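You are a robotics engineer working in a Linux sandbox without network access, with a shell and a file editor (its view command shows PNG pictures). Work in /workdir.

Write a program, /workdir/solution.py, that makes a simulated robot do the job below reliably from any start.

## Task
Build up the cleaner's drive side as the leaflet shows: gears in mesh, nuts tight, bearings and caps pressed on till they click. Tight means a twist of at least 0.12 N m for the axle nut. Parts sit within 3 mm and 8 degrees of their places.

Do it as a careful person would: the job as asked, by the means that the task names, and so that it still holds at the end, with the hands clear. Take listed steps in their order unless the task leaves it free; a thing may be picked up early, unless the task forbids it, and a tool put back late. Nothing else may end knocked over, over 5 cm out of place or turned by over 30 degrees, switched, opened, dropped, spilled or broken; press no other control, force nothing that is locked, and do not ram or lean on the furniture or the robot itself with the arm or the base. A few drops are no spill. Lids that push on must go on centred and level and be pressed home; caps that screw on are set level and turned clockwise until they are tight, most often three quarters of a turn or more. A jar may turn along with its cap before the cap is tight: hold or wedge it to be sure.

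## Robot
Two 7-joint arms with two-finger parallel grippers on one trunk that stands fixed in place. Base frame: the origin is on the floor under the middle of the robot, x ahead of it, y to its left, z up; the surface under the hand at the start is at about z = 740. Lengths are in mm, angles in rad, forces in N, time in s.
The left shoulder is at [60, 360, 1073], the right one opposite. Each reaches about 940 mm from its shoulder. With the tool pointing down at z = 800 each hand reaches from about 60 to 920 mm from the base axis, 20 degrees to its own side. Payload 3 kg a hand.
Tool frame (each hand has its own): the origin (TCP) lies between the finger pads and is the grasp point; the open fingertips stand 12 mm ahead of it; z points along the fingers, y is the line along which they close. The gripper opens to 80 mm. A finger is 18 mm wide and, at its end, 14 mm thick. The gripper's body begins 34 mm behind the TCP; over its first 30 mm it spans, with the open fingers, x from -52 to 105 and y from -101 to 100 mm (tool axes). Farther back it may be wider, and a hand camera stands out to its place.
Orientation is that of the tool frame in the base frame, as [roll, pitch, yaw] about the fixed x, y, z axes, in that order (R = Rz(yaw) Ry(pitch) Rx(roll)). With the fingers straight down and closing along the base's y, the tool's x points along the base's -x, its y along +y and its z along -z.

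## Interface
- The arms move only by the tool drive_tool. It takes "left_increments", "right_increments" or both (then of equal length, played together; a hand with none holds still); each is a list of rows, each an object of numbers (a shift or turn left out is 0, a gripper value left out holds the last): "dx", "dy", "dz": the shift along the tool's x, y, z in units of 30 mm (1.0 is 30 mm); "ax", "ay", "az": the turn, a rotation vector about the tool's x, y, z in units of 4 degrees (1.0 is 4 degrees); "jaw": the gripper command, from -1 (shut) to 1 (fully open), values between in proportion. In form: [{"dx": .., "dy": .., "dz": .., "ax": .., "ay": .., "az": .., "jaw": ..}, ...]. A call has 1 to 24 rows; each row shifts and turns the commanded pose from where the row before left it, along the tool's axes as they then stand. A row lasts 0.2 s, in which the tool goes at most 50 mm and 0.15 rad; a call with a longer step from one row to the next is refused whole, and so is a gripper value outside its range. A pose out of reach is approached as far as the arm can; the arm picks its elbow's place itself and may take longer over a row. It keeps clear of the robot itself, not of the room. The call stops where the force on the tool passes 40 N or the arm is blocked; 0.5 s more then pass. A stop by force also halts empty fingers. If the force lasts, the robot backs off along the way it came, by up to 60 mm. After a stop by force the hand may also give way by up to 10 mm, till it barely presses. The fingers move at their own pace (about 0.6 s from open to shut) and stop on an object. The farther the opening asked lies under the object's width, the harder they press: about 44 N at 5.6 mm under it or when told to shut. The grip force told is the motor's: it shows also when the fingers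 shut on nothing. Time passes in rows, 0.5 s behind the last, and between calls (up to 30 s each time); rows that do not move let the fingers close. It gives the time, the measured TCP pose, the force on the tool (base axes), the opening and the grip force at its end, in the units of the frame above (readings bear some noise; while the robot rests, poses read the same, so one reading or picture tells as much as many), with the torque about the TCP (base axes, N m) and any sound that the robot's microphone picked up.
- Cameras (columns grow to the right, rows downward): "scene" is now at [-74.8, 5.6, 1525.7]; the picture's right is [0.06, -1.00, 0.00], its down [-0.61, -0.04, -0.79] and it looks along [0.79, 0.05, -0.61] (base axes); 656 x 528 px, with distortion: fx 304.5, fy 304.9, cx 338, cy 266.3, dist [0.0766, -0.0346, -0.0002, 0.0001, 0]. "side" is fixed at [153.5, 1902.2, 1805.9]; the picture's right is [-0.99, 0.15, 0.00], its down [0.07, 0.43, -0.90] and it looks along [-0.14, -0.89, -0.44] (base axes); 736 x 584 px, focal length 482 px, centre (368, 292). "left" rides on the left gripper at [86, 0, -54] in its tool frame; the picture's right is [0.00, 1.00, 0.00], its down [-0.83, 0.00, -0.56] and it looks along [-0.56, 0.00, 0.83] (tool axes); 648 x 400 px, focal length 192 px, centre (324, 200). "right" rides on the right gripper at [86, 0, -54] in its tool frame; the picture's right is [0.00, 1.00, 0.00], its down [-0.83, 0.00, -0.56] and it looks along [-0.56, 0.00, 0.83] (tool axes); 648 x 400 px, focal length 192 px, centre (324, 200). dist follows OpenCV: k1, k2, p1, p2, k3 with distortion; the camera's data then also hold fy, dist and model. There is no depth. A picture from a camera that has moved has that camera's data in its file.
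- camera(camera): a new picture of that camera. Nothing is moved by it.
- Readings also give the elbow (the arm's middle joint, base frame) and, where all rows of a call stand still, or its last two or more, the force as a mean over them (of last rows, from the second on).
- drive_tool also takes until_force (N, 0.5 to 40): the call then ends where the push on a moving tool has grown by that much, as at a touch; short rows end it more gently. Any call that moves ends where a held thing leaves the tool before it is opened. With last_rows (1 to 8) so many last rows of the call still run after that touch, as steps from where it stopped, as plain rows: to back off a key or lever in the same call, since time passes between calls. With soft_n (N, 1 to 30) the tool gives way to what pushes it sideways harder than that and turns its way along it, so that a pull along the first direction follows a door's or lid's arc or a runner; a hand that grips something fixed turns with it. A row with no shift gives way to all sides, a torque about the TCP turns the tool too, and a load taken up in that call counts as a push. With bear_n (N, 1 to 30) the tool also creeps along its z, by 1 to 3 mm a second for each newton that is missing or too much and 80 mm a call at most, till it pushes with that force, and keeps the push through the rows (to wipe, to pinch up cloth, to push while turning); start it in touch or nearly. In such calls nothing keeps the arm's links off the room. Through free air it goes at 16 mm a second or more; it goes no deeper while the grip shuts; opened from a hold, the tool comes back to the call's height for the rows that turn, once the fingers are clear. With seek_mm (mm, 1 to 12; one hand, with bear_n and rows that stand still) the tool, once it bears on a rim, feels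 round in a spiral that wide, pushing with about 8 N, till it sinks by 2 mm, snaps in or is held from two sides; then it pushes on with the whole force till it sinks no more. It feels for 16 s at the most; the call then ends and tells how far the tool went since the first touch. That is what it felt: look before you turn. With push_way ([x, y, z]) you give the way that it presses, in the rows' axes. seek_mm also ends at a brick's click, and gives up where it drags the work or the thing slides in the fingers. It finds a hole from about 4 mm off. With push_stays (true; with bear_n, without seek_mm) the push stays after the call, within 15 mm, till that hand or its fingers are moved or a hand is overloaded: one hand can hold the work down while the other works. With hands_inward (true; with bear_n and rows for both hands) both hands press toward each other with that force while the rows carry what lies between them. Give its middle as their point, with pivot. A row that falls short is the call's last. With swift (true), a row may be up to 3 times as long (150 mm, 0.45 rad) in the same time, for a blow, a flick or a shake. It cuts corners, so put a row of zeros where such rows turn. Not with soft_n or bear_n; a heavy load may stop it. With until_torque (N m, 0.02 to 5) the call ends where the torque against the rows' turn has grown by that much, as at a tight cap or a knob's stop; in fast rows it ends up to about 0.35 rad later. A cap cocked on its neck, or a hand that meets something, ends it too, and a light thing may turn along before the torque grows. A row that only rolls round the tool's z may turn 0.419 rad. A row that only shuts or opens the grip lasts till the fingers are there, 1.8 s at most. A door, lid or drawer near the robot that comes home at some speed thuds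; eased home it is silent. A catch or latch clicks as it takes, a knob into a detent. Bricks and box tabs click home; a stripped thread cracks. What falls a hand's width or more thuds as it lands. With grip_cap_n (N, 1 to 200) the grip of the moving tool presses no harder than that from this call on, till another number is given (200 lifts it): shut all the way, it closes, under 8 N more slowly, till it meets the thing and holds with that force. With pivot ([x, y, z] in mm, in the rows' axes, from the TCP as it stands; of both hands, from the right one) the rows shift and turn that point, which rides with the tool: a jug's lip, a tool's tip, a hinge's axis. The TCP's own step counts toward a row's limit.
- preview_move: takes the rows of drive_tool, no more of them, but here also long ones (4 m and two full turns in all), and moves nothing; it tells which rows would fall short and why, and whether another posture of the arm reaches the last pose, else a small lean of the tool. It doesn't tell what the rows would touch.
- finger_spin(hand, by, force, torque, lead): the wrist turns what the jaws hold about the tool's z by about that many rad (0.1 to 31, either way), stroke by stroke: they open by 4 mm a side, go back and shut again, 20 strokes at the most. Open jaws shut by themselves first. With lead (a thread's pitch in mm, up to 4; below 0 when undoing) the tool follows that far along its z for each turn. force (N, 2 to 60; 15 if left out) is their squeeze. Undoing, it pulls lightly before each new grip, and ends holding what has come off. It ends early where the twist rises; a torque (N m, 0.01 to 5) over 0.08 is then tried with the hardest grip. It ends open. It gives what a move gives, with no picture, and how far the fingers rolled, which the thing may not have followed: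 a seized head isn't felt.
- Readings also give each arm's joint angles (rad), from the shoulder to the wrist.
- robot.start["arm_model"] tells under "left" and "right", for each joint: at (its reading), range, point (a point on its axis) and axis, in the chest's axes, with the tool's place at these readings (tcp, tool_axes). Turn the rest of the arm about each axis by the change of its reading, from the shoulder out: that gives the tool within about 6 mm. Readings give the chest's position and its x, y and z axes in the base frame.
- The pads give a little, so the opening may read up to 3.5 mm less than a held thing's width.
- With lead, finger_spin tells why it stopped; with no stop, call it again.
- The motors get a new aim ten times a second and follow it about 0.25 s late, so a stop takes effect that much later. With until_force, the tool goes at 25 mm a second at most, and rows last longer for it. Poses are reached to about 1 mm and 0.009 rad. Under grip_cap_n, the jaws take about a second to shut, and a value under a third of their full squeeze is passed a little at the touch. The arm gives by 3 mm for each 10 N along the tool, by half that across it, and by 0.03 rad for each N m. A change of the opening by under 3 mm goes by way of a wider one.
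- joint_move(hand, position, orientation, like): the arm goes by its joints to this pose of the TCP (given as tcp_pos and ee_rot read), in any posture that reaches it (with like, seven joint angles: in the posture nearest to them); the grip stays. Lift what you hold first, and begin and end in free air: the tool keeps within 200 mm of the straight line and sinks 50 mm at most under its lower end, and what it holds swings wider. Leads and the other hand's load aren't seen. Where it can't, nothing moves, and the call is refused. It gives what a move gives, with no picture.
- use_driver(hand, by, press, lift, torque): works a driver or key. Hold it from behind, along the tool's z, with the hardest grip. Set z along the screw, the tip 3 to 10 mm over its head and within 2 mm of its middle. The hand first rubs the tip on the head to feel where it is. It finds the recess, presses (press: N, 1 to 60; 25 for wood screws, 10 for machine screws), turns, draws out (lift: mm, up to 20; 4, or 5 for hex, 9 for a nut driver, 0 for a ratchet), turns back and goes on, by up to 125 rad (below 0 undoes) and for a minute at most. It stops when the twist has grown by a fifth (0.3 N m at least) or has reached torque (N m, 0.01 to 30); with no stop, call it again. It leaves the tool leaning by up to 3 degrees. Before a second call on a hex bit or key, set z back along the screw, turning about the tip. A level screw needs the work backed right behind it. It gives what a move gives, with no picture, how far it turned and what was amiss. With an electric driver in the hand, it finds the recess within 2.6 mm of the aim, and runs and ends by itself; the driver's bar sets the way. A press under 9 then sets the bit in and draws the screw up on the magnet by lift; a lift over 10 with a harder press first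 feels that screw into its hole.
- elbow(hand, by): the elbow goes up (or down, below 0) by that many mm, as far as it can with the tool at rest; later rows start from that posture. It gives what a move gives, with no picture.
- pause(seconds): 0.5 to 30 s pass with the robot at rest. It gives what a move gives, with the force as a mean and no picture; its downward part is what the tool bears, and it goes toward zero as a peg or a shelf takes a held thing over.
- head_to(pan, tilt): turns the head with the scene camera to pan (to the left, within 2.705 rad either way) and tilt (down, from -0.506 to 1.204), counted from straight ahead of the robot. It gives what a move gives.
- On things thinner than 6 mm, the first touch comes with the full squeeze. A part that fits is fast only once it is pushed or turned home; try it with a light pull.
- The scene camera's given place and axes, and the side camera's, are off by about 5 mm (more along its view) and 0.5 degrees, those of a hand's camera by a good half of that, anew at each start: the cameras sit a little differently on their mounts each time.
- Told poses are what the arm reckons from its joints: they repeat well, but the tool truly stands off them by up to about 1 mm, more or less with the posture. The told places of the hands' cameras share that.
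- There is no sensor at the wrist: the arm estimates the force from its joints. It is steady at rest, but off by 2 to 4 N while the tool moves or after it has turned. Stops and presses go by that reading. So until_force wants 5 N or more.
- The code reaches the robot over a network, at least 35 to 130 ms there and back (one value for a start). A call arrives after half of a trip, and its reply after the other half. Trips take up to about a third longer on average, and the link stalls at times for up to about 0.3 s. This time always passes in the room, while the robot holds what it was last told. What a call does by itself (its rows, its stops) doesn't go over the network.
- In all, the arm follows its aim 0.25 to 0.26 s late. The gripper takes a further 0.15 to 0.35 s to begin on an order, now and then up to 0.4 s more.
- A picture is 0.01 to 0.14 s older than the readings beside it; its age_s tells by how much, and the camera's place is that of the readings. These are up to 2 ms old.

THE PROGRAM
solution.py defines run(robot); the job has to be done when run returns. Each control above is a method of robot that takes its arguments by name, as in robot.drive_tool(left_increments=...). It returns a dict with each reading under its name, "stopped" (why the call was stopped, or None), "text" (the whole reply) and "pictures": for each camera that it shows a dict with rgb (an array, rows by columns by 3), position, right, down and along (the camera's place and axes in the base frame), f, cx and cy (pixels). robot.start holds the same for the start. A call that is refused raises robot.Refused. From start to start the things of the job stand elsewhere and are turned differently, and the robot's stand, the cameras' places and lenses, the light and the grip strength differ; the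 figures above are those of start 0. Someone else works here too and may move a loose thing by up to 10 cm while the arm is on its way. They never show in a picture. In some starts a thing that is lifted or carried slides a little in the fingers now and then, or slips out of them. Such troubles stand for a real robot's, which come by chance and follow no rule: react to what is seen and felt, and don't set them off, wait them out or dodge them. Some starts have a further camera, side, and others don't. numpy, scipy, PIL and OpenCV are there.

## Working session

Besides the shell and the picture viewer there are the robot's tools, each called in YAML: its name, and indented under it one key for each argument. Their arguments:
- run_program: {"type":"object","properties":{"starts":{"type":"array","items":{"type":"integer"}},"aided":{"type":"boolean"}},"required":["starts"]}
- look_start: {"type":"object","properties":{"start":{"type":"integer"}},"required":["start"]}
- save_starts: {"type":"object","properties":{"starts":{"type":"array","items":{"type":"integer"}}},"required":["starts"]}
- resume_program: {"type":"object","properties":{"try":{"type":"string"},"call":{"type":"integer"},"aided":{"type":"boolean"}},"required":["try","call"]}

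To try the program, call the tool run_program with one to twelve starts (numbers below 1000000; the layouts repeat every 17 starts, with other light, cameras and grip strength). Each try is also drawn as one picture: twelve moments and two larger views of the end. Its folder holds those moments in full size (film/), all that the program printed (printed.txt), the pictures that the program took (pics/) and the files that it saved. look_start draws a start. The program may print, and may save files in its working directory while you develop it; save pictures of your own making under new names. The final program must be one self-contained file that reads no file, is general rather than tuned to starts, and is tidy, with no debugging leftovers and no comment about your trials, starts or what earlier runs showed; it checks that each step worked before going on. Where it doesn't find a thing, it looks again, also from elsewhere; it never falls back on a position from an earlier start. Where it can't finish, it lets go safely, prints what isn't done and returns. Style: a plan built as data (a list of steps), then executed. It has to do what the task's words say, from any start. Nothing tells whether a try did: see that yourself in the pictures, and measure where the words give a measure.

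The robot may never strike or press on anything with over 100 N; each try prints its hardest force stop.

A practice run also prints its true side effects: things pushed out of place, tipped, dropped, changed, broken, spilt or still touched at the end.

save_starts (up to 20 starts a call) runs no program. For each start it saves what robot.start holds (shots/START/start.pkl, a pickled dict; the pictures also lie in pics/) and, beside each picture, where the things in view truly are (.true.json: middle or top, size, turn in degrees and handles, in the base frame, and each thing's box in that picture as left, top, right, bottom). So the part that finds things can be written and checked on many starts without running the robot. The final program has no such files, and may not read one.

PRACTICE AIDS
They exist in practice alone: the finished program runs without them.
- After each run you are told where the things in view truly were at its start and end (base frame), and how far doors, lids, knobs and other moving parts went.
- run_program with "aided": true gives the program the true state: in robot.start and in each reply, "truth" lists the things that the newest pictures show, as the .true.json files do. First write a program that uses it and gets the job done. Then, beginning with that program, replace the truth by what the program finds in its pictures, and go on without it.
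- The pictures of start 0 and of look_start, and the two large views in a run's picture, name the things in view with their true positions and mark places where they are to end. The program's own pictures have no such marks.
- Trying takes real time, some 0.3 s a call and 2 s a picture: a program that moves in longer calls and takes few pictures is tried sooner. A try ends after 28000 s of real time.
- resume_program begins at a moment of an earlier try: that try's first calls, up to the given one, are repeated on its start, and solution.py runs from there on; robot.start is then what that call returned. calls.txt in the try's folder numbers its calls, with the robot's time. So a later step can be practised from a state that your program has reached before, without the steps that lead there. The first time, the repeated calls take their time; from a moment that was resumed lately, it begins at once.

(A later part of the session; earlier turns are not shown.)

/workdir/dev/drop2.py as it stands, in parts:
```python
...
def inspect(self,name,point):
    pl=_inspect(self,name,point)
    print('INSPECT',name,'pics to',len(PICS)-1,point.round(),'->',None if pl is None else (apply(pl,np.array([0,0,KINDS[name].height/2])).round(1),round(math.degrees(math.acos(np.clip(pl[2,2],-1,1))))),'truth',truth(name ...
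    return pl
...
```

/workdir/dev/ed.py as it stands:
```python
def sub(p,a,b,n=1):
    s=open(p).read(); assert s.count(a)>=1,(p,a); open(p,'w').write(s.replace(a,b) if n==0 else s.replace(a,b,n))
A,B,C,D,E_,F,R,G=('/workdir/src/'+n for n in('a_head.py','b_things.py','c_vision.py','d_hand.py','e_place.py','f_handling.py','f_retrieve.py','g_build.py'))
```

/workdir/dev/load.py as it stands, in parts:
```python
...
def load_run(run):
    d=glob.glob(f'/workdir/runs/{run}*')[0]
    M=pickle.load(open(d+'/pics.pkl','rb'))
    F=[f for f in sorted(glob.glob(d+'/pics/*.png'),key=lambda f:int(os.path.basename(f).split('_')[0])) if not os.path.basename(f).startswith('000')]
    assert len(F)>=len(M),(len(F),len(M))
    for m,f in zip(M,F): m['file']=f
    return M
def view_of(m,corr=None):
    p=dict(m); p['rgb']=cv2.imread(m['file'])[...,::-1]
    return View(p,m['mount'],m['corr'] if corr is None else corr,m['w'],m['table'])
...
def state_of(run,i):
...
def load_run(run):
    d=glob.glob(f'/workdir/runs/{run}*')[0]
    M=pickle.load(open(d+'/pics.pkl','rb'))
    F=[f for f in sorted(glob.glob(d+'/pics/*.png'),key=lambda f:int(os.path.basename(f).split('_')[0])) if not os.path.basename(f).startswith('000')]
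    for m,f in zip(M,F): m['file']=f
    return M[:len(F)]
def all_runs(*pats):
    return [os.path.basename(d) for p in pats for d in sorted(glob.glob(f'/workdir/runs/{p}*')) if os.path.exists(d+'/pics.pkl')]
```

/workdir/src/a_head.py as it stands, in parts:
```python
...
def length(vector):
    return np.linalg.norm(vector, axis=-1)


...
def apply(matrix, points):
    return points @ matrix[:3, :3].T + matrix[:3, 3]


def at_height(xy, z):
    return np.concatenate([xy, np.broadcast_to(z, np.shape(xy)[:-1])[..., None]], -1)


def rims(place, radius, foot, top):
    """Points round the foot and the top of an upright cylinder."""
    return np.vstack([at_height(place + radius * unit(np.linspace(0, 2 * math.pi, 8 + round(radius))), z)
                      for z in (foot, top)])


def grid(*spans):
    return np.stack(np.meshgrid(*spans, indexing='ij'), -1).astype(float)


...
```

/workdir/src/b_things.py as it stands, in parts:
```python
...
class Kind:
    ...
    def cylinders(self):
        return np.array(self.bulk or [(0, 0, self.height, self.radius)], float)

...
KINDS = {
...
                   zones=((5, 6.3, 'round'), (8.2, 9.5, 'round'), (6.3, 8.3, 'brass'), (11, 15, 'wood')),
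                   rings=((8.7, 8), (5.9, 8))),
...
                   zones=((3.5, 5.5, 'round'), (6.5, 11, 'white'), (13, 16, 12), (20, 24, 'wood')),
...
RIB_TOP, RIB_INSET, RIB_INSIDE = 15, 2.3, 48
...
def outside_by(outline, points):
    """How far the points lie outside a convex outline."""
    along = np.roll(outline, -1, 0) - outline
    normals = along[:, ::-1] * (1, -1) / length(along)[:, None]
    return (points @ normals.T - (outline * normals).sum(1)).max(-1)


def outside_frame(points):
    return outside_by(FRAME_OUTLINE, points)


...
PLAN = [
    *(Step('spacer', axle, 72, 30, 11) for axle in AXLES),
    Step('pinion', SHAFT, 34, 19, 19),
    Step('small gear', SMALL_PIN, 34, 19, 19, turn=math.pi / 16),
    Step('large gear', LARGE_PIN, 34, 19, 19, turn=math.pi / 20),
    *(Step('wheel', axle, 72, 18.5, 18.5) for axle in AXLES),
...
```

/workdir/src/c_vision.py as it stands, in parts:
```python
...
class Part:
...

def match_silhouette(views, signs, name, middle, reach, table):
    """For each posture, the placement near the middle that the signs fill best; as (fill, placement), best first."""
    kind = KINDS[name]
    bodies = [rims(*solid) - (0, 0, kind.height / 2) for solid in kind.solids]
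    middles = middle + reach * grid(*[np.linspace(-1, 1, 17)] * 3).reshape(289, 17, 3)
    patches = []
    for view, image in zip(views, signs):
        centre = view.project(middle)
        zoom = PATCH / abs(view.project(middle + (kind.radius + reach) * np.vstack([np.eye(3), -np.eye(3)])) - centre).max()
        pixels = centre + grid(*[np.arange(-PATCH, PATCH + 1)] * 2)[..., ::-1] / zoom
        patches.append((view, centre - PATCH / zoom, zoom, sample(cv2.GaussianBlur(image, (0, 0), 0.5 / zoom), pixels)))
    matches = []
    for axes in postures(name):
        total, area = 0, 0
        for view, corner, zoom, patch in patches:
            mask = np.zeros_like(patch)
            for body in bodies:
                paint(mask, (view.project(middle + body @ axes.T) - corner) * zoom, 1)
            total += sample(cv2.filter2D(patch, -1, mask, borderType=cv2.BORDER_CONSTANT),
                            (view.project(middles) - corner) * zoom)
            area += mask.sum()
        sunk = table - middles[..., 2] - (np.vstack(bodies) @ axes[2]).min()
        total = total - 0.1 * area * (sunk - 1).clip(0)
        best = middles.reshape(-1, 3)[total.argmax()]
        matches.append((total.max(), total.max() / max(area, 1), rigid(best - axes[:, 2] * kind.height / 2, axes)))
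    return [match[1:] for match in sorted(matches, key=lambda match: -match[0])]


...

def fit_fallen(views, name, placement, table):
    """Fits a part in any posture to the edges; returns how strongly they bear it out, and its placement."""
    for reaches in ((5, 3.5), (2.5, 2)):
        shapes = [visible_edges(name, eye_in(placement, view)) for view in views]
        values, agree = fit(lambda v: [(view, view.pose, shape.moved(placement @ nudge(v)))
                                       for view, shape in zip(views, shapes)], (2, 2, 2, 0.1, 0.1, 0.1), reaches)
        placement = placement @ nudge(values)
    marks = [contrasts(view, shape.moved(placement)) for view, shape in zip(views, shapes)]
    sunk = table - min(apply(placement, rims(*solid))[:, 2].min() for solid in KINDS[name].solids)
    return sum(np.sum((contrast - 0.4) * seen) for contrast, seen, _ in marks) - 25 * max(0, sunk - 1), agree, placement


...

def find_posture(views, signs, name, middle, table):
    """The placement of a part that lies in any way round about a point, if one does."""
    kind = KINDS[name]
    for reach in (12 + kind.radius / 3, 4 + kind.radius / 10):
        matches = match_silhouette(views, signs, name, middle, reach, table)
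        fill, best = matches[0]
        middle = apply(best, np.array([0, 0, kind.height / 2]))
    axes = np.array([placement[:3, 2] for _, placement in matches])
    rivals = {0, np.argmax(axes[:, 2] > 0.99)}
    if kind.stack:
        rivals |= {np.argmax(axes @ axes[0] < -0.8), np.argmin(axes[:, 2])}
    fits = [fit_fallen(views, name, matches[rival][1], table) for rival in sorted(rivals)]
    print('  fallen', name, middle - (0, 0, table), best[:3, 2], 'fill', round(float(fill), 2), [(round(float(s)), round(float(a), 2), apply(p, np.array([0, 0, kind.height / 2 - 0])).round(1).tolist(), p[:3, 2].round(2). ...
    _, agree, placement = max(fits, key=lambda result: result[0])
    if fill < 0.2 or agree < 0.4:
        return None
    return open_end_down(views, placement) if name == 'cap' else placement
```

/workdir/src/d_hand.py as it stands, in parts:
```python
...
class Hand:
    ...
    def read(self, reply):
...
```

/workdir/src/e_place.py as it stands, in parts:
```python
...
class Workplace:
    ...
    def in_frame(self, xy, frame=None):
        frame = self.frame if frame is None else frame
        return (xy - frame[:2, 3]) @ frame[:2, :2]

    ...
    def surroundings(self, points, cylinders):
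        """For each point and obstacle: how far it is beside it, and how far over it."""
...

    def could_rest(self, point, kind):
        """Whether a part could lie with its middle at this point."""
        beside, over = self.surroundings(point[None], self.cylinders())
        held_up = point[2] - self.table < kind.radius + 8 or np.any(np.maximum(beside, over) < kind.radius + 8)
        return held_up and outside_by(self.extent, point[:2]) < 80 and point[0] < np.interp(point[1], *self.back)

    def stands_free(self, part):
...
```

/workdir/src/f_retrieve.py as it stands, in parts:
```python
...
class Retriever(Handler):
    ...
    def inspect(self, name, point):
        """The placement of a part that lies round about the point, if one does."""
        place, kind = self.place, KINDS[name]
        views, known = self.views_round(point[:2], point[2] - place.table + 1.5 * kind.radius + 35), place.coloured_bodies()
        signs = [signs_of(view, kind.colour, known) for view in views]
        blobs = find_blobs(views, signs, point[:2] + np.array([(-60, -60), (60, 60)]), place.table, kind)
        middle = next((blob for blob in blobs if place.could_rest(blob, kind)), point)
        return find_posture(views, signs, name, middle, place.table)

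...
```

```bash
cd /workdir && python3 - <<'E'
exec(open('/workdir/dev/ed.py').read())
# resting range
sub(C,"def match_silhouette(views, signs, name, middle, reach, table):","def match_silhouette(views, signs, name, middle, reach, floors):")
sub(C,"""        sunk = table - middles[..., 2] - (np.vstack(bodies) @ axes[2]).min()
        total = total - 0.1 * area * (sunk - 1).clip(0)
""","""        total = total - 0.1 * area * unsupported(middles[..., 2] + (np.vstack(bodies) @ axes[2]).min(), floors)
""")
sub(C,"def match_silhouette(",'''def unsupported(lowest, floors):
    """How far a part's lowest point is under the lowest floor beneath it, or over the highest."""
    return abs(lowest - np.clip(lowest, floors[0] - 1, floors[1] + 1))


def match_silhouette(''')
sub(C,"def fit_fallen(views, name, placement, table):","def fit_fallen(views, name, placement, floors):")
sub(C,"""    sunk = table - min(apply(placement, rims(*solid))[:, 2].min() for solid in KINDS[name].solids)
    return sum(np.sum((contrast - 0.4) * seen) for contrast, seen, _ in marks) - 25 * max(0, sunk - 1), agree, placement
""","""    support = sum(np.sum((contrast - 0.4) * seen) for contrast, seen, _ in marks)
    lowest = min(apply(placement, rims(*solid))[:, 2].min() for solid in KINDS[name].solids)
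    return support - 40 * unsupported(lowest, floors), agree, placement
""")
sub(C,"def find_posture(views, signs, name, middle, table):","def find_posture(views, signs, name, middle, floors):")
sub(C,"middle, reach, table)","middle, reach, floors)")
sub(C,"matches[rival][1], table)","matches[rival][1], floors)")
sub(C,"middle - (0, 0, table), best","middle, best")
sub(E_,'''    def could_rest(self, point, kind):
        """Whether a part could lie with its middle at this point."""
        beside, over = self.surroundings(point[None], self.cylinders())
        held_up = point[2] - self.table < kind.radius + 8 or np.any(np.maximum(beside, over) < kind.radius + 8)
        return held_up and outside_by(self.extent, point[:2]) < 80 and point[0] < np.interp(point[1], *self.back)
''','''    def floors(self, xy, radius):
        """The lowest and the highest level on which something that wide can rest there."""
        beside, over = self.surroundings(at_height(xy + grid(*[(-radius, 0, radius)] * 2), 0).reshape(-1, 3), self.cylinders())
        return self.table, np.max(-over[4], where=beside[4] < radius, initial=self.table)

    def could_rest(self, point, kind):
        """Whether a part could lie with its middle at this point."""
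        return (point[2] < self.floors(point[:2], kind.radius + 5)[1] + kind.radius + 8
                and outside_by(self.extent, point[:2]) < 80 and point[0] < np.interp(point[1], *self.back))
''')
sub(E_,'''        beside, over = self.surroundings(at_height(xy + grid(*[(-radius, 0, radius)] * 2), 0).reshape(-1, 3), self.cylinders())
        return self.table, np.max(-over[4], where=beside[4] < radius, initial=self.table)
''','''        cylinders = self.cylinders()
        tops = cylinders[length(cylinders[:, :2] - xy) < cylinders[:, 3] + radius, 2]
        return self.table, max(self.table + RIB_TOP * (outside_frame(self.in_frame(xy)) < radius), *tops, 0)
''')
sub(R,"find_posture(views, signs, name, middle, place.table)","find_posture(views, signs, name, middle, place.floors(middle[:2], kind.radius + 3))")
E
cat > dev/t6.py <<'E'
# re-runs all inspections of a run offline: t6.py RUN [name filter] [v]
exec(open('/workdir/dev/load.py').read())
import builtins
LOG=[]
def print(*a): LOG.append(' '.join(map(str,a)))
def cases(run):
    for r in all_runs(run):
        M=load_run(r)
        for l in open(f'/workdir/runs/{r}/log.txt'):
            if l.startswith('INSPECT'):
                m=re.match(r'INSPECT (.*) pics to (\d+) \[(.*?)\] .* truth (.*)',l)
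                yield r,M,m[1],int(m[2]),np.array(m[3].split(),float),eval(m[4])
def builder_at(r,m):
    b=state_of(r,-1); P=b.place; P.frame=m['frame']; P.loose=[Part(*p) for p in m['loose']]; P.fitted=[PLAN[i] for i in m['fitted']]; return b
if __name__=='__main__':
  out=[]
  for r,M,name,n,point,truth in cases(sys.argv[1]):
    if len(sys.argv)>2 and name not in sys.argv[2].split(','): continue
    b=builder_at(r,M[n]); V=[view_of(m) for m in M[n-3:n+1]]; b.views_round=lambda *a:V; LOG.clear()
    pl=b.inspect(name,point); out.append((r,name,n,pl))
    mid=None if pl is None else apply(pl,np.array([0,0,KINDS[name].height/2])); tilt=None if pl is None else round(math.degrees(math.acos(np.clip(pl[2,2],-1,1))))
    f=[l for l in LOG if 'fallen' in l][0]; sc=re.findall(r'\((-?\d+), ([\d.]+),',f)
    builtins.print(r[-3:],name,n,None if pl is None else mid.round(),tilt,'T',[(np.array(c).astype(int).tolist(),t) for c,t in truth][:1],'fill',f.split('fill ')[1][:4],' '.join(f'{a}/{b}' for a,b in sc),flush=True)
  pickle.dump(out,open('/tmp/t6_%s.pkl'%(sys.argv[2] if len(sys.argv)>2 else 'all'),'wb'))
E
(python3 dev/t6.py 023 nut,cover > /tmp/a.txt 2>&1 &) ; python3 dev/t6.py 023 "cap,roller,wheel,spacer,bearing,pinion,small gear,large gear" > /tmp/b.txt 2>&1; sleep 5; cat /tmp/a.txt | cut -c1-150
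```

```text
300 cover 64 None None T [] fill -0.0 -327/0.1
300 cover 68 None None T [] fill -0.0 -114/0.21 -156/0.15
300 cover 80 None None T [] fill -0.0 -393/0.08
300 cover 84 None None T [] fill -0.0 -233/0.13
301 nut 30 [674. 268. 748.] 0 T [([673, 268, 747], 0)] fill 0.82 204/0.75 64/0.43 69/0.49
301 nut 34 [678. 269. 754.] 90 T [([677, 269, 753], 90)] fill 0.88 229/0.66 158/0.49 23/0.4 35/0.43
301 nut 38 [679. 300. 748.] 1 T [([678, 300, 747], 0)] fill 0.8  199/0.76 55/0.5 52/0.5
301 nut 42 [687. 305. 754.] 90 T [([686, 305, 753], 90)] fill 0.87 214/0.6 150/0.43 16/0.41 31/0.38
301 nut 46 [679. 300. 748.] 0 T [([678, 300, 747], 0)] fill 0.81 202/0.76 68/0.46 65/0.46
301 nut 50 [685. 305. 754.] 90 T [([684, 305, 753], 90)] fill 0.9  180/0.49 216/0.6 24/0.45 49/0.36
301 nut 67 [813.  86. 748.] 0 T [([813, 86, 747], 0)] fill 0.83 191/0.71 50/0.44 48/0.44
301 nut 71 [779. 104. 754.] 91 T [([779, 104, 753], 90)] fill 0.89 240/0.69 145/0.43 -2/0.42 77/0.44
301 nut 75 [760. 121. 748.] 1 T [([759, 121, 747], 0)] fill 0.8  203/0.77 61/0.51 62/0.53
301 nut 79 [769. 117. 754.] 90 T [([769, 117, 753], 90)] fill 0.87 222/0.61 162/0.51 35/0.43 48/0.39
301 nut 83 [770. 120. 748.] 1 T [([769, 120, 747], 0)] fill 0.8  204/0.77 58/0.49 55/0.51
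301 nut 87 [777. 118. 754.] 90 T [([777, 118, 753], 90)] fill 0.89 235/0.65 148/0.45 41/0.39 65/0.41
301 cover 117 [813.  16. 759.] 17 T [([813, 17, 759], 18)] fill 0.56 311/0.83 112/0.43
302 nut 101 [854.  60. 749.] 179 T [([854, 60, 747], 180)] fill 0.63 208/0.66 114/0.67
302 nut 105 [813. 237. 754.] 91 T [([813, 237, 753], 90)] fill 0.88 195/0.56 132/0.47 44/0.44 46/0.43
302 nut 109 [806. 242. 748.] 0 T [([806, 243, 747], 0)] fill 0.79 199/0.76 66/0.52 66/0.49
302 nut 113 [818. 236. 754.] 90 T [([818, 236, 753], 90)] fill 0.85 202/0.63 165/0.52 40/0.43 20/0.43
302 nut 117 [709. 320. 748.] 1 T [([710, 320, 747], 0)] fill 0.78 201/0.79 84/0.5 65/0.52
302 nut 121 [718. 321. 754.] 90 T [([719, 321, 753], 90)] fill 0.89 215/0.64 152/0.51 -15/0.45 36/0.45
303 cover 83 [638. -93. 761.] 11 T [([638, -95, 761], 10)] fill 0.62 297/0.86 297/0.85
303 cover 87 [ 600. -240.  751.] 0 T [([600, -242, 751], 0)] fill 0.83 284/0.87
303 cover 96 [793. -38. 763.] 16 T [([794, -40, 762], 16)] fill 0.49 279/0.81 133/0.46
304 nut 97 [ 652. -104.  749.] 180 T [([651, -104, 747], 180)] fill 0.67 210/0.59 126/0.65
304 nut 101 [587. -43. 754.] 87 T [([586, -42, 753], 90)] fill 0.85 140/0.51 204/0.6 -24/0.47 -12/0.41
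304 nut 105 [581. -42. 748.] 0 T [([579, -41, 747], 0)] fill 0.77 201/0.75 42/0.47 47/0.46
304 cover 144 None None T [] fill 0.02 -55/0.22
304 cover 148 None None T [] fill -0.0 -137/0.18 -122/0.19
304 cover 160 None None T [] fill -0.0 -121/0.18 -137/0.16
304 cover 164 None None T [] fill 0.02 -48/0.22
305 nut 52 [779. -94. 754.] 93 T [([777, -94, 753], 90)] fill 0.69 212/0.56 164/0.46 87/0.4 75/0.42
305 nut 56 [ 782. -148.  748.] 0 T [([780, -148, 747], 0)] fill 0.7  197/0.78 74/0.53 85/0.54
305 nut 60 [ 769. -158.  754.] 91 T [([767, -158, 753], 90)] fill 0.75 199/0.55 138/0.48 49/0.37 50/0.38
305 nut 64 [ 773. -159.  748.] 1 T [([772, -160, 747], 0)] fill 0.69 197/0.77 67/0.51 113/0.47
305 nut 68 [ 779. -154.  754.] 90 T [([777, -155, 753], 90)] fill 0.76 201/0.59 143/0.46 -32/0.43 15/0.39
305 nut 72 [ 783. -157.  748.] 1 T [([782, -158, 747], 0)] fill 0.69 192/0.76 87/0.48 59/0.51
305 nut 115 [824. 103. 748.] 0 T [([824, 102, 747], 0)] fill 0.83 195/0.78 38/0.48 56/0.49
305 nut 119 [649.  21. 748.] 1 T [([648, 21, 747], 0)] fill 0.82 202/0.78 37/0.44 50/0.47
```

```bash
cd /workdir; ls; wc -l src/*.py
```

```text
all_truth.txt
build.py
dev
pics
runs
shots
solution.py
src
src_022
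src_old
start0
   88 src/a_head.py
  152 src/b_things.py
  531 src/c_vision.py
  262 src/d_hand.py
  151 src/e_place.py
  410 src/f_handling.py
   88 src/f_retrieve.py
  302 src/g_build.py
 1984 total
Run 021: spoilt by a too-long row in fly (fixed); 4 of 8 "simulator could not run" (cause unknown) -> use <=6 starts a call
dev/fake.py 'range(a,b)': offline kinematic stand-in (s<17 real layouts, else random); run it after every change to motion/planning
dev/inj.py + dev/drop1.py: drop injection (python3 build.py dev dev/inj.py dev/drop1.py; aided)
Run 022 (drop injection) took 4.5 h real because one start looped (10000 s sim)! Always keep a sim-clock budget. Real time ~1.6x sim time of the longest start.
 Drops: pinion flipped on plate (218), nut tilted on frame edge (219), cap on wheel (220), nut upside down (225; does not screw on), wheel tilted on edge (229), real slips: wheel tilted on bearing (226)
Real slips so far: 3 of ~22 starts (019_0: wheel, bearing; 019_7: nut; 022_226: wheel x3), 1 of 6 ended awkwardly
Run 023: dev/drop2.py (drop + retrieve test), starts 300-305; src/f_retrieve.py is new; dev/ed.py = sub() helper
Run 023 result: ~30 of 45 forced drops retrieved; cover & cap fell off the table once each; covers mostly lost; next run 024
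```

```bash
cd /workdir; cat src/a_head.py src/b_things.py src/d_hand.py
```

```text
"""Builds up the drive side of the cleaner as its leaflet shows.

Lengths are in mm and angles in rad.  Heights of parts and pins count from the table.
A hand's pose is (x, y, z, yaw, pitch): at yaw 0 and pitch 0 the fingers point down and the
camera is on the robot's side; a positive pitch leans the fingers away from the camera.
"""
import contextlib
import copy
import itertools
import math
import re
from dataclasses import dataclass, field

import cv2
import numpy as np
from scipy.ndimage import gaussian_filter, gaussian_filter1d, maximum_filter
from scipy.spatial import ConvexHull
from scipy.spatial.distance import cdist
from scipy.spatial.transform import Rotation


def turn_z(angle):
    c, s = math.cos(angle), math.sin(angle)
    return np.array([[c, -s, 0], [s, c, 0], [0, 0, 1]])


def turn_y(angle):
    c, s = math.cos(angle), math.sin(angle)
    return np.array([[c, 0, s], [0, 1, 0], [-s, 0, c]])


def tool_axes(pose):
    return turn_z(pose[3]) @ turn_y(math.pi - pose[4])


def wrap(angle, period=2 * math.pi):
    return (angle + period / 2) % period - period / 2


def unit(angle):
    return np.stack([np.cos(angle), np.sin(angle)], -1)


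def length(vector):
    return np.linalg.norm(vector, axis=-1)


def rigid(position=(0, 0, 0), axes=np.eye(3)):
    matrix = np.eye(4)
    matrix[:3, :3], matrix[:3, 3] = axes, position
    return matrix


def nudge(values):
    """The rigid motion given by a shift and a rotation vector."""
    return rigid(values[:3], Rotation.from_rotvec(values[3:6]).as_matrix())


def standing(xy, z, yaw):
    return rigid((*xy, z), turn_z(yaw))


def yaw_of(placement):
    return math.atan2(placement[1, 0], placement[0, 0])


def apply(matrix, points):
    return points @ matrix[:3, :3].T + matrix[:3, 3]


def at_height(xy, z):
    return np.concatenate([xy, np.broadcast_to(z, np.shape(xy)[:-1])[..., None]], -1)


def rims(place, radius, foot, top):
    """Points round the foot and the top of an upright cylinder."""
    return np.vstack([at_height(place + radius * unit(np.linspace(0, 2 * math.pi, 8 + round(radius))), z)
                      for z in (foot, top)])


def grid(*spans):
    return np.stack(np.meshgrid(*spans, indexing='ij'), -1).astype(float)


def ramp(value, low, high):
    return np.clip((value - low) / (high - low), 0, 1)


# ------------------------------------------------------------------ the things of the job

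@dataclass(frozen=True)
class Kind:
    count: int
    colour: str
    radius: float
    height: float
    grip_width: float
    grip_low: float         # height of the fingertips over its foot when it is gripped
    face: float             # height of the face by which it is recognised
    teeth: int = 0
    zones: tuple = ()       # (inner radius, outer radius, look or number of teeth) on that face
    rings: tuple = ()       # (radius, height) of its sharp circular edges
    bulk: tuple = ()        # (x, y, top, radius) of cylinders that hold it, if one will not do
    fold: int = 0           # how many turns fit its place; 0 if any does
    stack: tuple = ()       # (radius, foot, top) of its true shape, if that is not the same both ways up

    @property
    def core(self):
        """The radius within which no other part can stand."""
        return self.radius - 3 if self.zones else 24

    @property
    def cylinders(self):
        return np.array(self.bulk or [(0, 0, self.height, self.radius)], float)

    @property
    def hull(self):
        return np.vstack([rims((x, y), radius, 0, top) for x, y, top, radius in self.cylinders])

    @property
    def solids(self):
        """Its shape, as cylinders: (place, radius, foot, top)."""
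        return ([((0, 0), *step) for step in self.stack]
                or [((x, y), radius - (2 if self.teeth else 0.5), 0, top) for x, y, top, radius in self.cylinders])

    def holds(self, points, margin):
        """Which of the points, given in its own axes, lie in it or within the margin of it."""
        return np.any([(length(points[..., :2] - place) < radius + margin)
                       & (abs(points[..., 2] - (foot + top) / 2) < (top - foot) / 2 + margin)
                       for place, radius, foot, top in self.solids], 0)


KINDS = {
    'spacer': Kind(2, 'brass', 9, 8, 17.5, 1.5, 8,
                   zones=((5, 6.3, 'round'), (8.2, 9.5, 'round'), (6.3, 8.3, 'brass'), (11, 15, 'wood')),
                   rings=((8.7, 8), (5.9, 8))),
    'pinion': Kind(1, 'grey', 17.5, 12, 33, 2, 12, 12,
                   zones=((3.5, 5.5, 'round'), (6.5, 11, 'white'), (13, 16, 12), (20, 24, 'wood')),
                   rings=((11.8, 12), (4.8, 12)), fold=6),
    'small gear': Kind(1, 'green', 22.5, 12, 43.5, 2, 12, 16,
                       zones=((3.5, 5.5, 'round'), (6, 10, 'green'), (12, 16, 'green'), (25, 29, 'wood')),
                       rings=((16.7, 12), (12.8, 12), (5.4, 12)), fold=16),
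    'large gear': Kind(1, 'brass', 27.5, 12, 53.5, 2, 12, 20,
                       zones=((3.5, 5.5, 'round'), (6, 14, 'brass'), (16, 21, 'brass'), (30, 34, 'wood')),
                       rings=((21.7, 12), (17.8, 12), (5.4, 12)), fold=20),
    'wheel': Kind(2, 'grey', 46, 43, 38, 35, 33, 24,
                  zones=((20, 45, 'grey'), (39.5, 40.5, 'round'), (45, 46.5, 'round'), (49, 56, 'wood')),
                  rings=((45.7, 33), (40, 33), (18.7, 43), (13.6, 43)),
                  bulk=((0, 0, 33, 46), (0, 0, 43, 19)), fold=24,
                  stack=((30, 0, 12), (15, 12, 19), (45.7, 19, 33), (18.7, 33, 43))),
    'bearing': Kind(2, 'grey', 13, 8, 25.5, 2, 8,
                    zones=((6, 12, 'grey'), (7.5, 10.5, 'round'), (12.2, 13.5, 'round'), (15, 19, 'wood')),
                    rings=((12.8, 8), (10.6, 8), (7.1, 8), (5.5, 8))),
    'nut': Kind(2, 'black', 14, 15, 26.5, 3, 15,
                zones=((3.8, 6.2, 'round'), (7.5, 12, 'grey'), (8.5, 10.5, 'plain'), (12.8, 14, 'round'),
                       (16, 20, 'wood')),
                rings=((13, 15), (5.7, 15), (4.2, 15), (5.7, 0), (4.2, 0)),
                stack=((7, 0, 4.5), (13, 4.5, 15))),
    'roller': Kind(2, 'grey', 16.5, 18, 32, 5, 18,
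                   zones=((3.8, 5.2, 'round'), (8, 15, 'white'), (9, 13, 'plain'), (15.2, 16.5, 'round'),
                          (19, 24, 'wood')),
                   rings=((15.8, 18), (4.4, 18))),
    'cover': Kind(1, 'blue', 54, 22, 9, 10, 8, fold=2,
                  bulk=(*((x, y, 8, 15) for x in (-20, 0, 20) for y in (-15, 15)), (42, 0, 8, 12), (-42, 0, 8, 12),
                        *((x, 0, 22, 7) for x in (-12, 0, 12)))),
    'cap': Kind(4, 'red', 8.5, 12, 15.5, 2.5, 12,
                zones=((0, 7, 'red'), (7.4, 8.6, 'round'), (11, 16, 'wood')),
                rings=((8, 12),)),
}

# The frame's own axes: u along it, toward the small gear, and v across it.
FRAME_OUTLINE = np.array([(180.6, -29.7), (180.6, 29.7), (125.2, 57.5), (-125.2, 57.5),
                          (-180.6, 29.7), (-180.6, -29.7), (-125.2, -57.5), (125.2, -57.5)])
PLATE_FOOT, PLATE_TOP = 4, 11
RIB_TOP, RIB_INSET, RIB_INSIDE = 15, 2.3, 48
AXLES = (90.9, 0), (-90.9, 0)
SMALL_PIN, SHAFT, LARGE_PIN = (40.45, 0), (5, 0), (-35.45, 0)
ROLLER_PINS = (163, 0), (-163, 0)
POSTS = (5, 42), (5, -42)
# What stands on the plate, as cylinders: (place, radius, foot, top).
STUDS = [(place, *step) for places, steps in (
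    (AXLES, ((4.9, 11, 64), (3.8, 64, 72))),
    ((SMALL_PIN, LARGE_PIN), ((9, 11, 19), (3.9, 19, 33.5))),
    ((SHAFT,), ((11, 11, 19), (3.7, 19, 33.5))),
    (ROLLER_PINS, ((4, 13, 32), (3, 32, 39))),
    (POSTS, ((7.2, 11, 36), (4, 36, 44.5), (3, 44.5, 51))),
) for place in places for step in steps]
POST_RADIUS, PIN_RADIUS, BOSS_TOP = 7.2, 3.9, 19

COVER_OUTLINE = np.array([(32, -26.7), (32, 26.7), (-32, 26.7), (-32, -26.7)])
COVER_EAR, COVER_EAR_RADIUS, COVER_HOLE_RADIUS = 42, 11.5, 4.5
COVER_HANDLE = np.array([(16.5, -4.5), (16.5, 4.5), (-16.5, 4.5), (-16.5, -4.5)])


def outside_by(outline, points):
    """How far the points lie outside a convex outline."""
    along = np.roll(outline, -1, 0) - outline
    normals = along[:, ::-1] * (1, -1) / length(along)[:, None]
    return (points @ normals.T - (outline * normals).sum(1)).max(-1)


def outside_frame(points):
    return outside_by(FRAME_OUTLINE, points)


def outside_cover(points):
    return np.minimum(outside_by(COVER_OUTLINE, points), length(abs(points) - (COVER_EAR, 0)) - COVER_EAR_RADIUS)


# ------------------------------------------------------------------ the plan

@dataclass(frozen=True)
class Step:
    name: str
    place: tuple            # in the frame's axes
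    entry: float            # height of the part's foot where it meets its pin,
    let_go: float           # where the fingers leave it
    seat: float             # and where it is home
    turn: float = 0.0       # of a tooth, or of the cover's ears, from the frame's long axis
    finish: str = ''

    def __str__(self):
        return f'{self.name} at {self.place}'


PLAN = [
    *(Step('spacer', axle, 72, 30, 11) for axle in AXLES),
    Step('pinion', SHAFT, 34, 19, 19),
    Step('small gear', SMALL_PIN, 34, 19, 19, turn=math.pi / 16),
    Step('large gear', LARGE_PIN, 34, 19, 19, turn=math.pi / 20),
    *(Step('wheel', axle, 72, 18.5, 18.5) for axle in AXLES),
    *(Step('bearing', axle, 72, 61.5, 56, finish='press') for axle in AXLES),
    *(Step('nut', axle, 72, 70, 64, finish='tighten') for axle in AXLES),
    *(Step('roller', pin, 39, 13, 13) for pin in ROLLER_PINS),
    Step('cover', SHAFT, 51, 36, 36, turn=math.pi / 2),
    *(Step('cap', pin, 39, 35, 32, finish='press') for pin in ROLLER_PINS),
    *(Step('cap', post, 51, 47, 44.5, finish='press') for post in POSTS),
]


# ------------------------------------------------------------------ the hands

TABLE_GUESS = 740
TIP, TIP_AT_TOUCH = 12, 12.5    # from the TCP to the fingertips
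CRUISE = 100                # height of the empty hand's TCP over the table, clear of all parts
WRIST_BACK, WRIST_ASIDE = 207, 88
EASY_STRETCH, FULL_STRETCH = 700, 716
WOUND, UNWIND_HEIGHT = 0.55, 170
TRIM = 0.6                  # the share of a miss that the next move makes up for


class Trouble(Exception):
    """Something did not go as planned, and is to be tried again."""


class Missing(Trouble):
    """A part has got away, or is not as it should be; it was last known to be near xy."""

    def __init__(self, text, name, xy):
        super().__init__(f'the {name} {text}')
        self.name, self.xy = name, xy


class FrameLost(Trouble):
    """The frame is not where it was thought to be."""


def box_points(x, y, z):
    """Points on the sides and the leading face of a box, given by its spans in the tool's axes."""
    points = grid(*(np.linspace(a, b, math.ceil(abs(b - a) / step) + 1) for (a, b), step in zip((x, y, z), (6, 6, 12))))
    return np.vstack([face.reshape(-1, 3) for face in
                      (points[[0, -1]], points[:, [0, -1]], points[1:-1, 1:-1, :1])])


HAND_BODY = np.vstack([box_points((-23, 23), (-101, 101), (-34, -58)), box_points((-52, -22), (-19, 19), (-46, -70)),
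                       box_points((75, 105), (-22, 22), (-48, -72)), box_points((-48, 48), (-48, 48), (-95, -107))])


def hand_points(opening):
    fingers = [box_points((-half, half), (side * opening / 2, side * (opening / 2 + thick)), (z, z))
               for z, half, thick in ((12, 9, 14), (4, 9, 14), (-4, 9.5, 16), (-12, 10, 19), (-20, 11, 23), (-28, 12, 27))
               for side in (-1, 1)]
    return np.vstack([HAND_BODY, *fingers])


def tip_depth(pitch):
    """How far the fingers' lowest corner lies under the TCP."""
    return TIP * math.cos(pitch) + 9 * abs(math.sin(pitch))


def tool_placement(pose):
    return rigid(pose[:3], tool_axes(pose))


def poses_between(start, goal, step, turn=0.13):
    change = goal - start
    count = max(1, math.ceil(length(change[:3]) / step), math.ceil(length(change[3:]) / turn))
    return [start + change * (i + 1) / count for i in range(count)]


def poses_along(corners, step, turn=0.135):
    return [pose for a, b in zip(corners, corners[1:]) for pose in poses_between(a, b, step, turn)]


def with_z(pose, z):
    return np.array([*pose[:2], z, *pose[3:]])


@dataclass
class Load:
    part: Part
    placement: np.ndarray   # of the part's foot, in the tool's axes
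    width: float
    pitch: float            # of the hand, when the part is level


class Hand:
    def __init__(self, robot, side):
        self.robot, self.side = robot, side
        self.sign = 1 if side == 'left' else -1
        arm = robot.start['arm_model'][side]
        self.shoulder = np.add(arm['point'][0], robot.start['chest position'])
        self.yaw_range = np.sort(self.sign * np.array(arm['range'][6])) + (0.2, -0.2)
        self.rest = np.array([480, self.sign * 430, 1020, 0, 0.0])
        self.table, self.load = TABLE_GUESS, None
        self.correction = np.zeros(6)       # of the camera's told place
        self.middle = np.zeros(3)           # the point between the fingers, in the tool's told axes
        self.clicked = False
        self.read(robot.start)
        self.settle()
        self.told_mount = np.linalg.inv(self.tool) @ camera_pose(robot.start['pictures'][side])

    def read(self, reply):
        self.reply = reply
        axes = Rotation.from_euler('xyz', reply[self.side + '_ee_rot']).as_matrix()
        self.tool = rigid(reply[self.side + '_tcp_pos'], axes)
        self.width = reply[self.side + '_width']
        self.joints = reply[self.side + '_joint angles']
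        self.clicked |= bool(re.search('heard:.*(snap|click)', reply['text']))
        if self.load and self.width < self.load.width - 4:
            name, self.load = self.load.part.name, None
            raise Missing('slipped from the fingers', name, self.position[:2])
        return reply

    @property
    def position(self):
        return self.tool[:3, 3]

    def settle(self):
        """Takes the pose that is measured as the one that is commanded."""
        x, y, z = self.tool[:3, :3].T
        yaw = self.heading(self.position) + self.sign * self.joints[6]
        yaw += wrap(math.atan2(-y[0], y[1]) - yaw)
        self.pose, self.aim = np.array([*self.position, yaw, math.atan2(-x[2], -z[2])]), self.tool

    def heading(self, xy):
        return math.atan2(xy[1] - self.shoulder[1], xy[0] - self.shoulder[0])

    def stretch(self, pose):
        """The distance from the shoulder to the wrist."""
        along = tool_axes(pose)[:, 2]
        span = pose[:3] - WRIST_BACK * along - self.shoulder
        return math.hypot(span @ along, length(np.cross(span, along)) - WRIST_ASIDE)

    def reaches(self, pose, stretch=EASY_STRETCH):
        turn = pose[3] - self.heading(pose)
        leans_outward = abs(pose[4]) < 0.1 or math.cos(turn) * np.sign(pose[4]) > 0.75
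        return leans_outward and self.yaw_range[0] <= turn <= self.yaw_range[1] and self.stretch(pose) <= stretch

    def spare_reach(self, xy):
        """How much farther out than this the hand could go with its fingers straight down on the table."""
        drop = self.shoulder[2] - (self.table + TIP + WRIST_BACK)
        return math.sqrt(EASY_STRETCH ** 2 - drop ** 2) + WRIST_ASIDE - length(xy - self.shoulder[:2])

    def yaws(self, xy, first=0.0, period=math.pi / 18):
        """The yaws first + k * period to which the wrist can turn at a place."""
        low, high = np.add(self.yaw_range, self.heading(xy))
        return np.arange(low + (first - low) % period, high, period)

    def within_reach(self, pose, stretch=EASY_STRETCH):
        """The pose, drawn toward the shoulder as far as need be."""
        pose = np.array(pose, float)
        while self.stretch(pose) > stretch:
            pose[:2] -= 2 * unit(self.heading(pose))
        return pose

    def points(self, opening=None):
        """Points on the hand and on what it holds, in the tool's axes."""
        points = hand_points(self.width if opening is None else opening)
        if self.load:
            points = np.vstack([points, apply(self.load.placement, self.load.part.kind.hull)])
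        return points

    def centred(self, pose):
        """The pose that brings the point between the fingers where this one has the TCP."""
        return np.array([*(pose[:3] - tool_axes(pose) @ self.middle), *pose[3:]])

    def load_bodies(self):
        return [apply(self.tool @ self.load.placement, self.load.part.kind.hull)] if self.load else []

    def pose_with_load_at(self, point, yaw):
        pose = np.array([0, 0, 0, yaw, self.load.pitch])
        pose[:3] = point - tool_axes(pose) @ self.load.placement[:3, 3]
        return pose

    def pose_to_set_down(self, spot, yaw):
        pose = with_z(self.pose_with_load_at((*spot, 0), yaw), 0)
        return with_z(pose, self.table - apply(tool_placement(pose), self.points())[:, 2].min())

    def command(self, control, exact=False, **arguments):
        """Calls a control; unless it is exact and runs to its end, the hand goes on from where it is found."""
        try:
            reply = control(**arguments)
        except self.robot.Refused as refusal:
            self.settle()
            raise Trouble(f'a move was refused ({refusal})') from refusal
        print('   ', self.side[0], reply['clock'], np.subtract(reply[self.side + '_tcp_pos'], (0, 0, self.table)), np.degrees(self.pose[3:]).round(1), 'q', np.round(reply[self.side + '_joint angles'], 1), 'f', reply[self.side + '_wrist_force'], 'w', reply[self.side + '_width'], {k: v for k, v in arguments.items() if 'incr' not in k} or '', extra(reply)) #D
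        try:
            return self.read(reply)
        finally:
            if reply['stopped'] or not exact:
                self.settle()

    def drive(self, rows, **options):
        return self.command(self.robot.drive_tool, 'bear_n' not in options, **{self.side + '_increments': rows}, **options)

    def unwind(self):
        """If the arm has drifted far from the posture with its elbow upright, brings it back there."""
        if abs(self.joints[2]) < WOUND:
            return
        self.move(self.within_reach(with_z(self.pose, max(self.pose[2], self.table + UNWIND_HEIGHT))))
        heading = self.heading(self.pose)
        posture = [-self.sign * heading, 0.3, 0, 2, 0, 0.9, self.sign * (self.pose[3] - heading)]
        self.command(self.robot.joint_move, hand=self.side, position=self.position.tolist(),
                     orientation=self.reply[self.side + '_ee_rot'], like=[float(angle) for angle in posture])

    def follow(self, poses, jaw=None, **options):
        """Goes through the poses; tells whether it got to the last without being stopped."""
        for first in range(0, len(poses), 24):
            rows = []
            for pose in poses[first:first + 24]:
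                change = np.linalg.inv(self.aim) @ tool_placement(pose)
                values = [*change[:3, 3] / 30, *Rotation.from_matrix(change[:3, :3]).as_rotvec(degrees=True) / 4]
                rows.append(dict(zip(('dx', 'dy', 'dz', 'ax', 'ay', 'az'), map(float, values))))
                self.aim, self.pose = tool_placement(pose), pose
            if jaw is not None:
                rows[0]['jaw'] = float(min(jaw, 80) / 40 - 1)
            if self.drive(rows, **options)['stopped']:
                return False
        return True

    def go(self, poses, jaw=None):
        """Goes through free air; where it ends beside its goal, it makes up for that once."""
        goal = poses[-1]
        for _ in range(2):
            if not self.follow([*poses, goal], jaw):
                break
            miss = np.linalg.inv(self.aim) @ self.tool
            if length(miss[:3, 3]) < 3.5:
                self.aim = self.aim @ nudge(TRIM * np.append(miss[:3, 3], Rotation.from_matrix(miss[:3, :3]).as_rotvec()))
                return
            self.settle()
            poses = poses_between(self.pose, goal, 20)
        raise Trouble(f'the {self.side} hand was held up on its way')

    def move(self, goal, step=40, jaw=None):
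        self.go(poses_between(self.pose, np.array(goal, float), step), jaw)

    def rise(self, by, step=20):
        self.move(with_z(self.pose, self.position[2] + by), step)

    def ease_off(self):
        """Takes back a push; the arm is sprung, so it rises by less than it is told to."""
        self.follow([with_z(self.pose, self.pose[2] + by) for by in (7, 14, 21, 21)])
        self.settle()

    def lower(self, z, force, step=3):
        """Goes straight down to z, or till it feels the force; tells how far it stays over z."""
        self.follow(poses_between(self.pose, with_z(self.pose, z), step), until_force=force)
        return self.position[2] - z

    def line_up(self, point, target):
        """Brings a point that is given in the tool's axes as exactly over the target as the arm can."""
        for _ in range(5):
            if abs(target - apply(self.tool, point)[:2]).max() < 0.55:
                break
            self.move([*(target - (self.tool[:3, :3] @ point)[:2]), *self.pose[2:]])
        print('  lined up', target - apply(self.tool, point)[:2]) #D

    def jaw(self, opening):
        self.drive([{'jaw': float(min(opening, 80) / 40 - 1)}])

    def release(self, by=7):
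        self.load = None
        self.jaw(self.width + by)

    def look(self):
        picture = self.robot.camera(camera=self.side)['pictures'][self.side]
        keep(self, picture) #D
        return View(picture, self.told_mount, self.correction, self.width, self.table)
```

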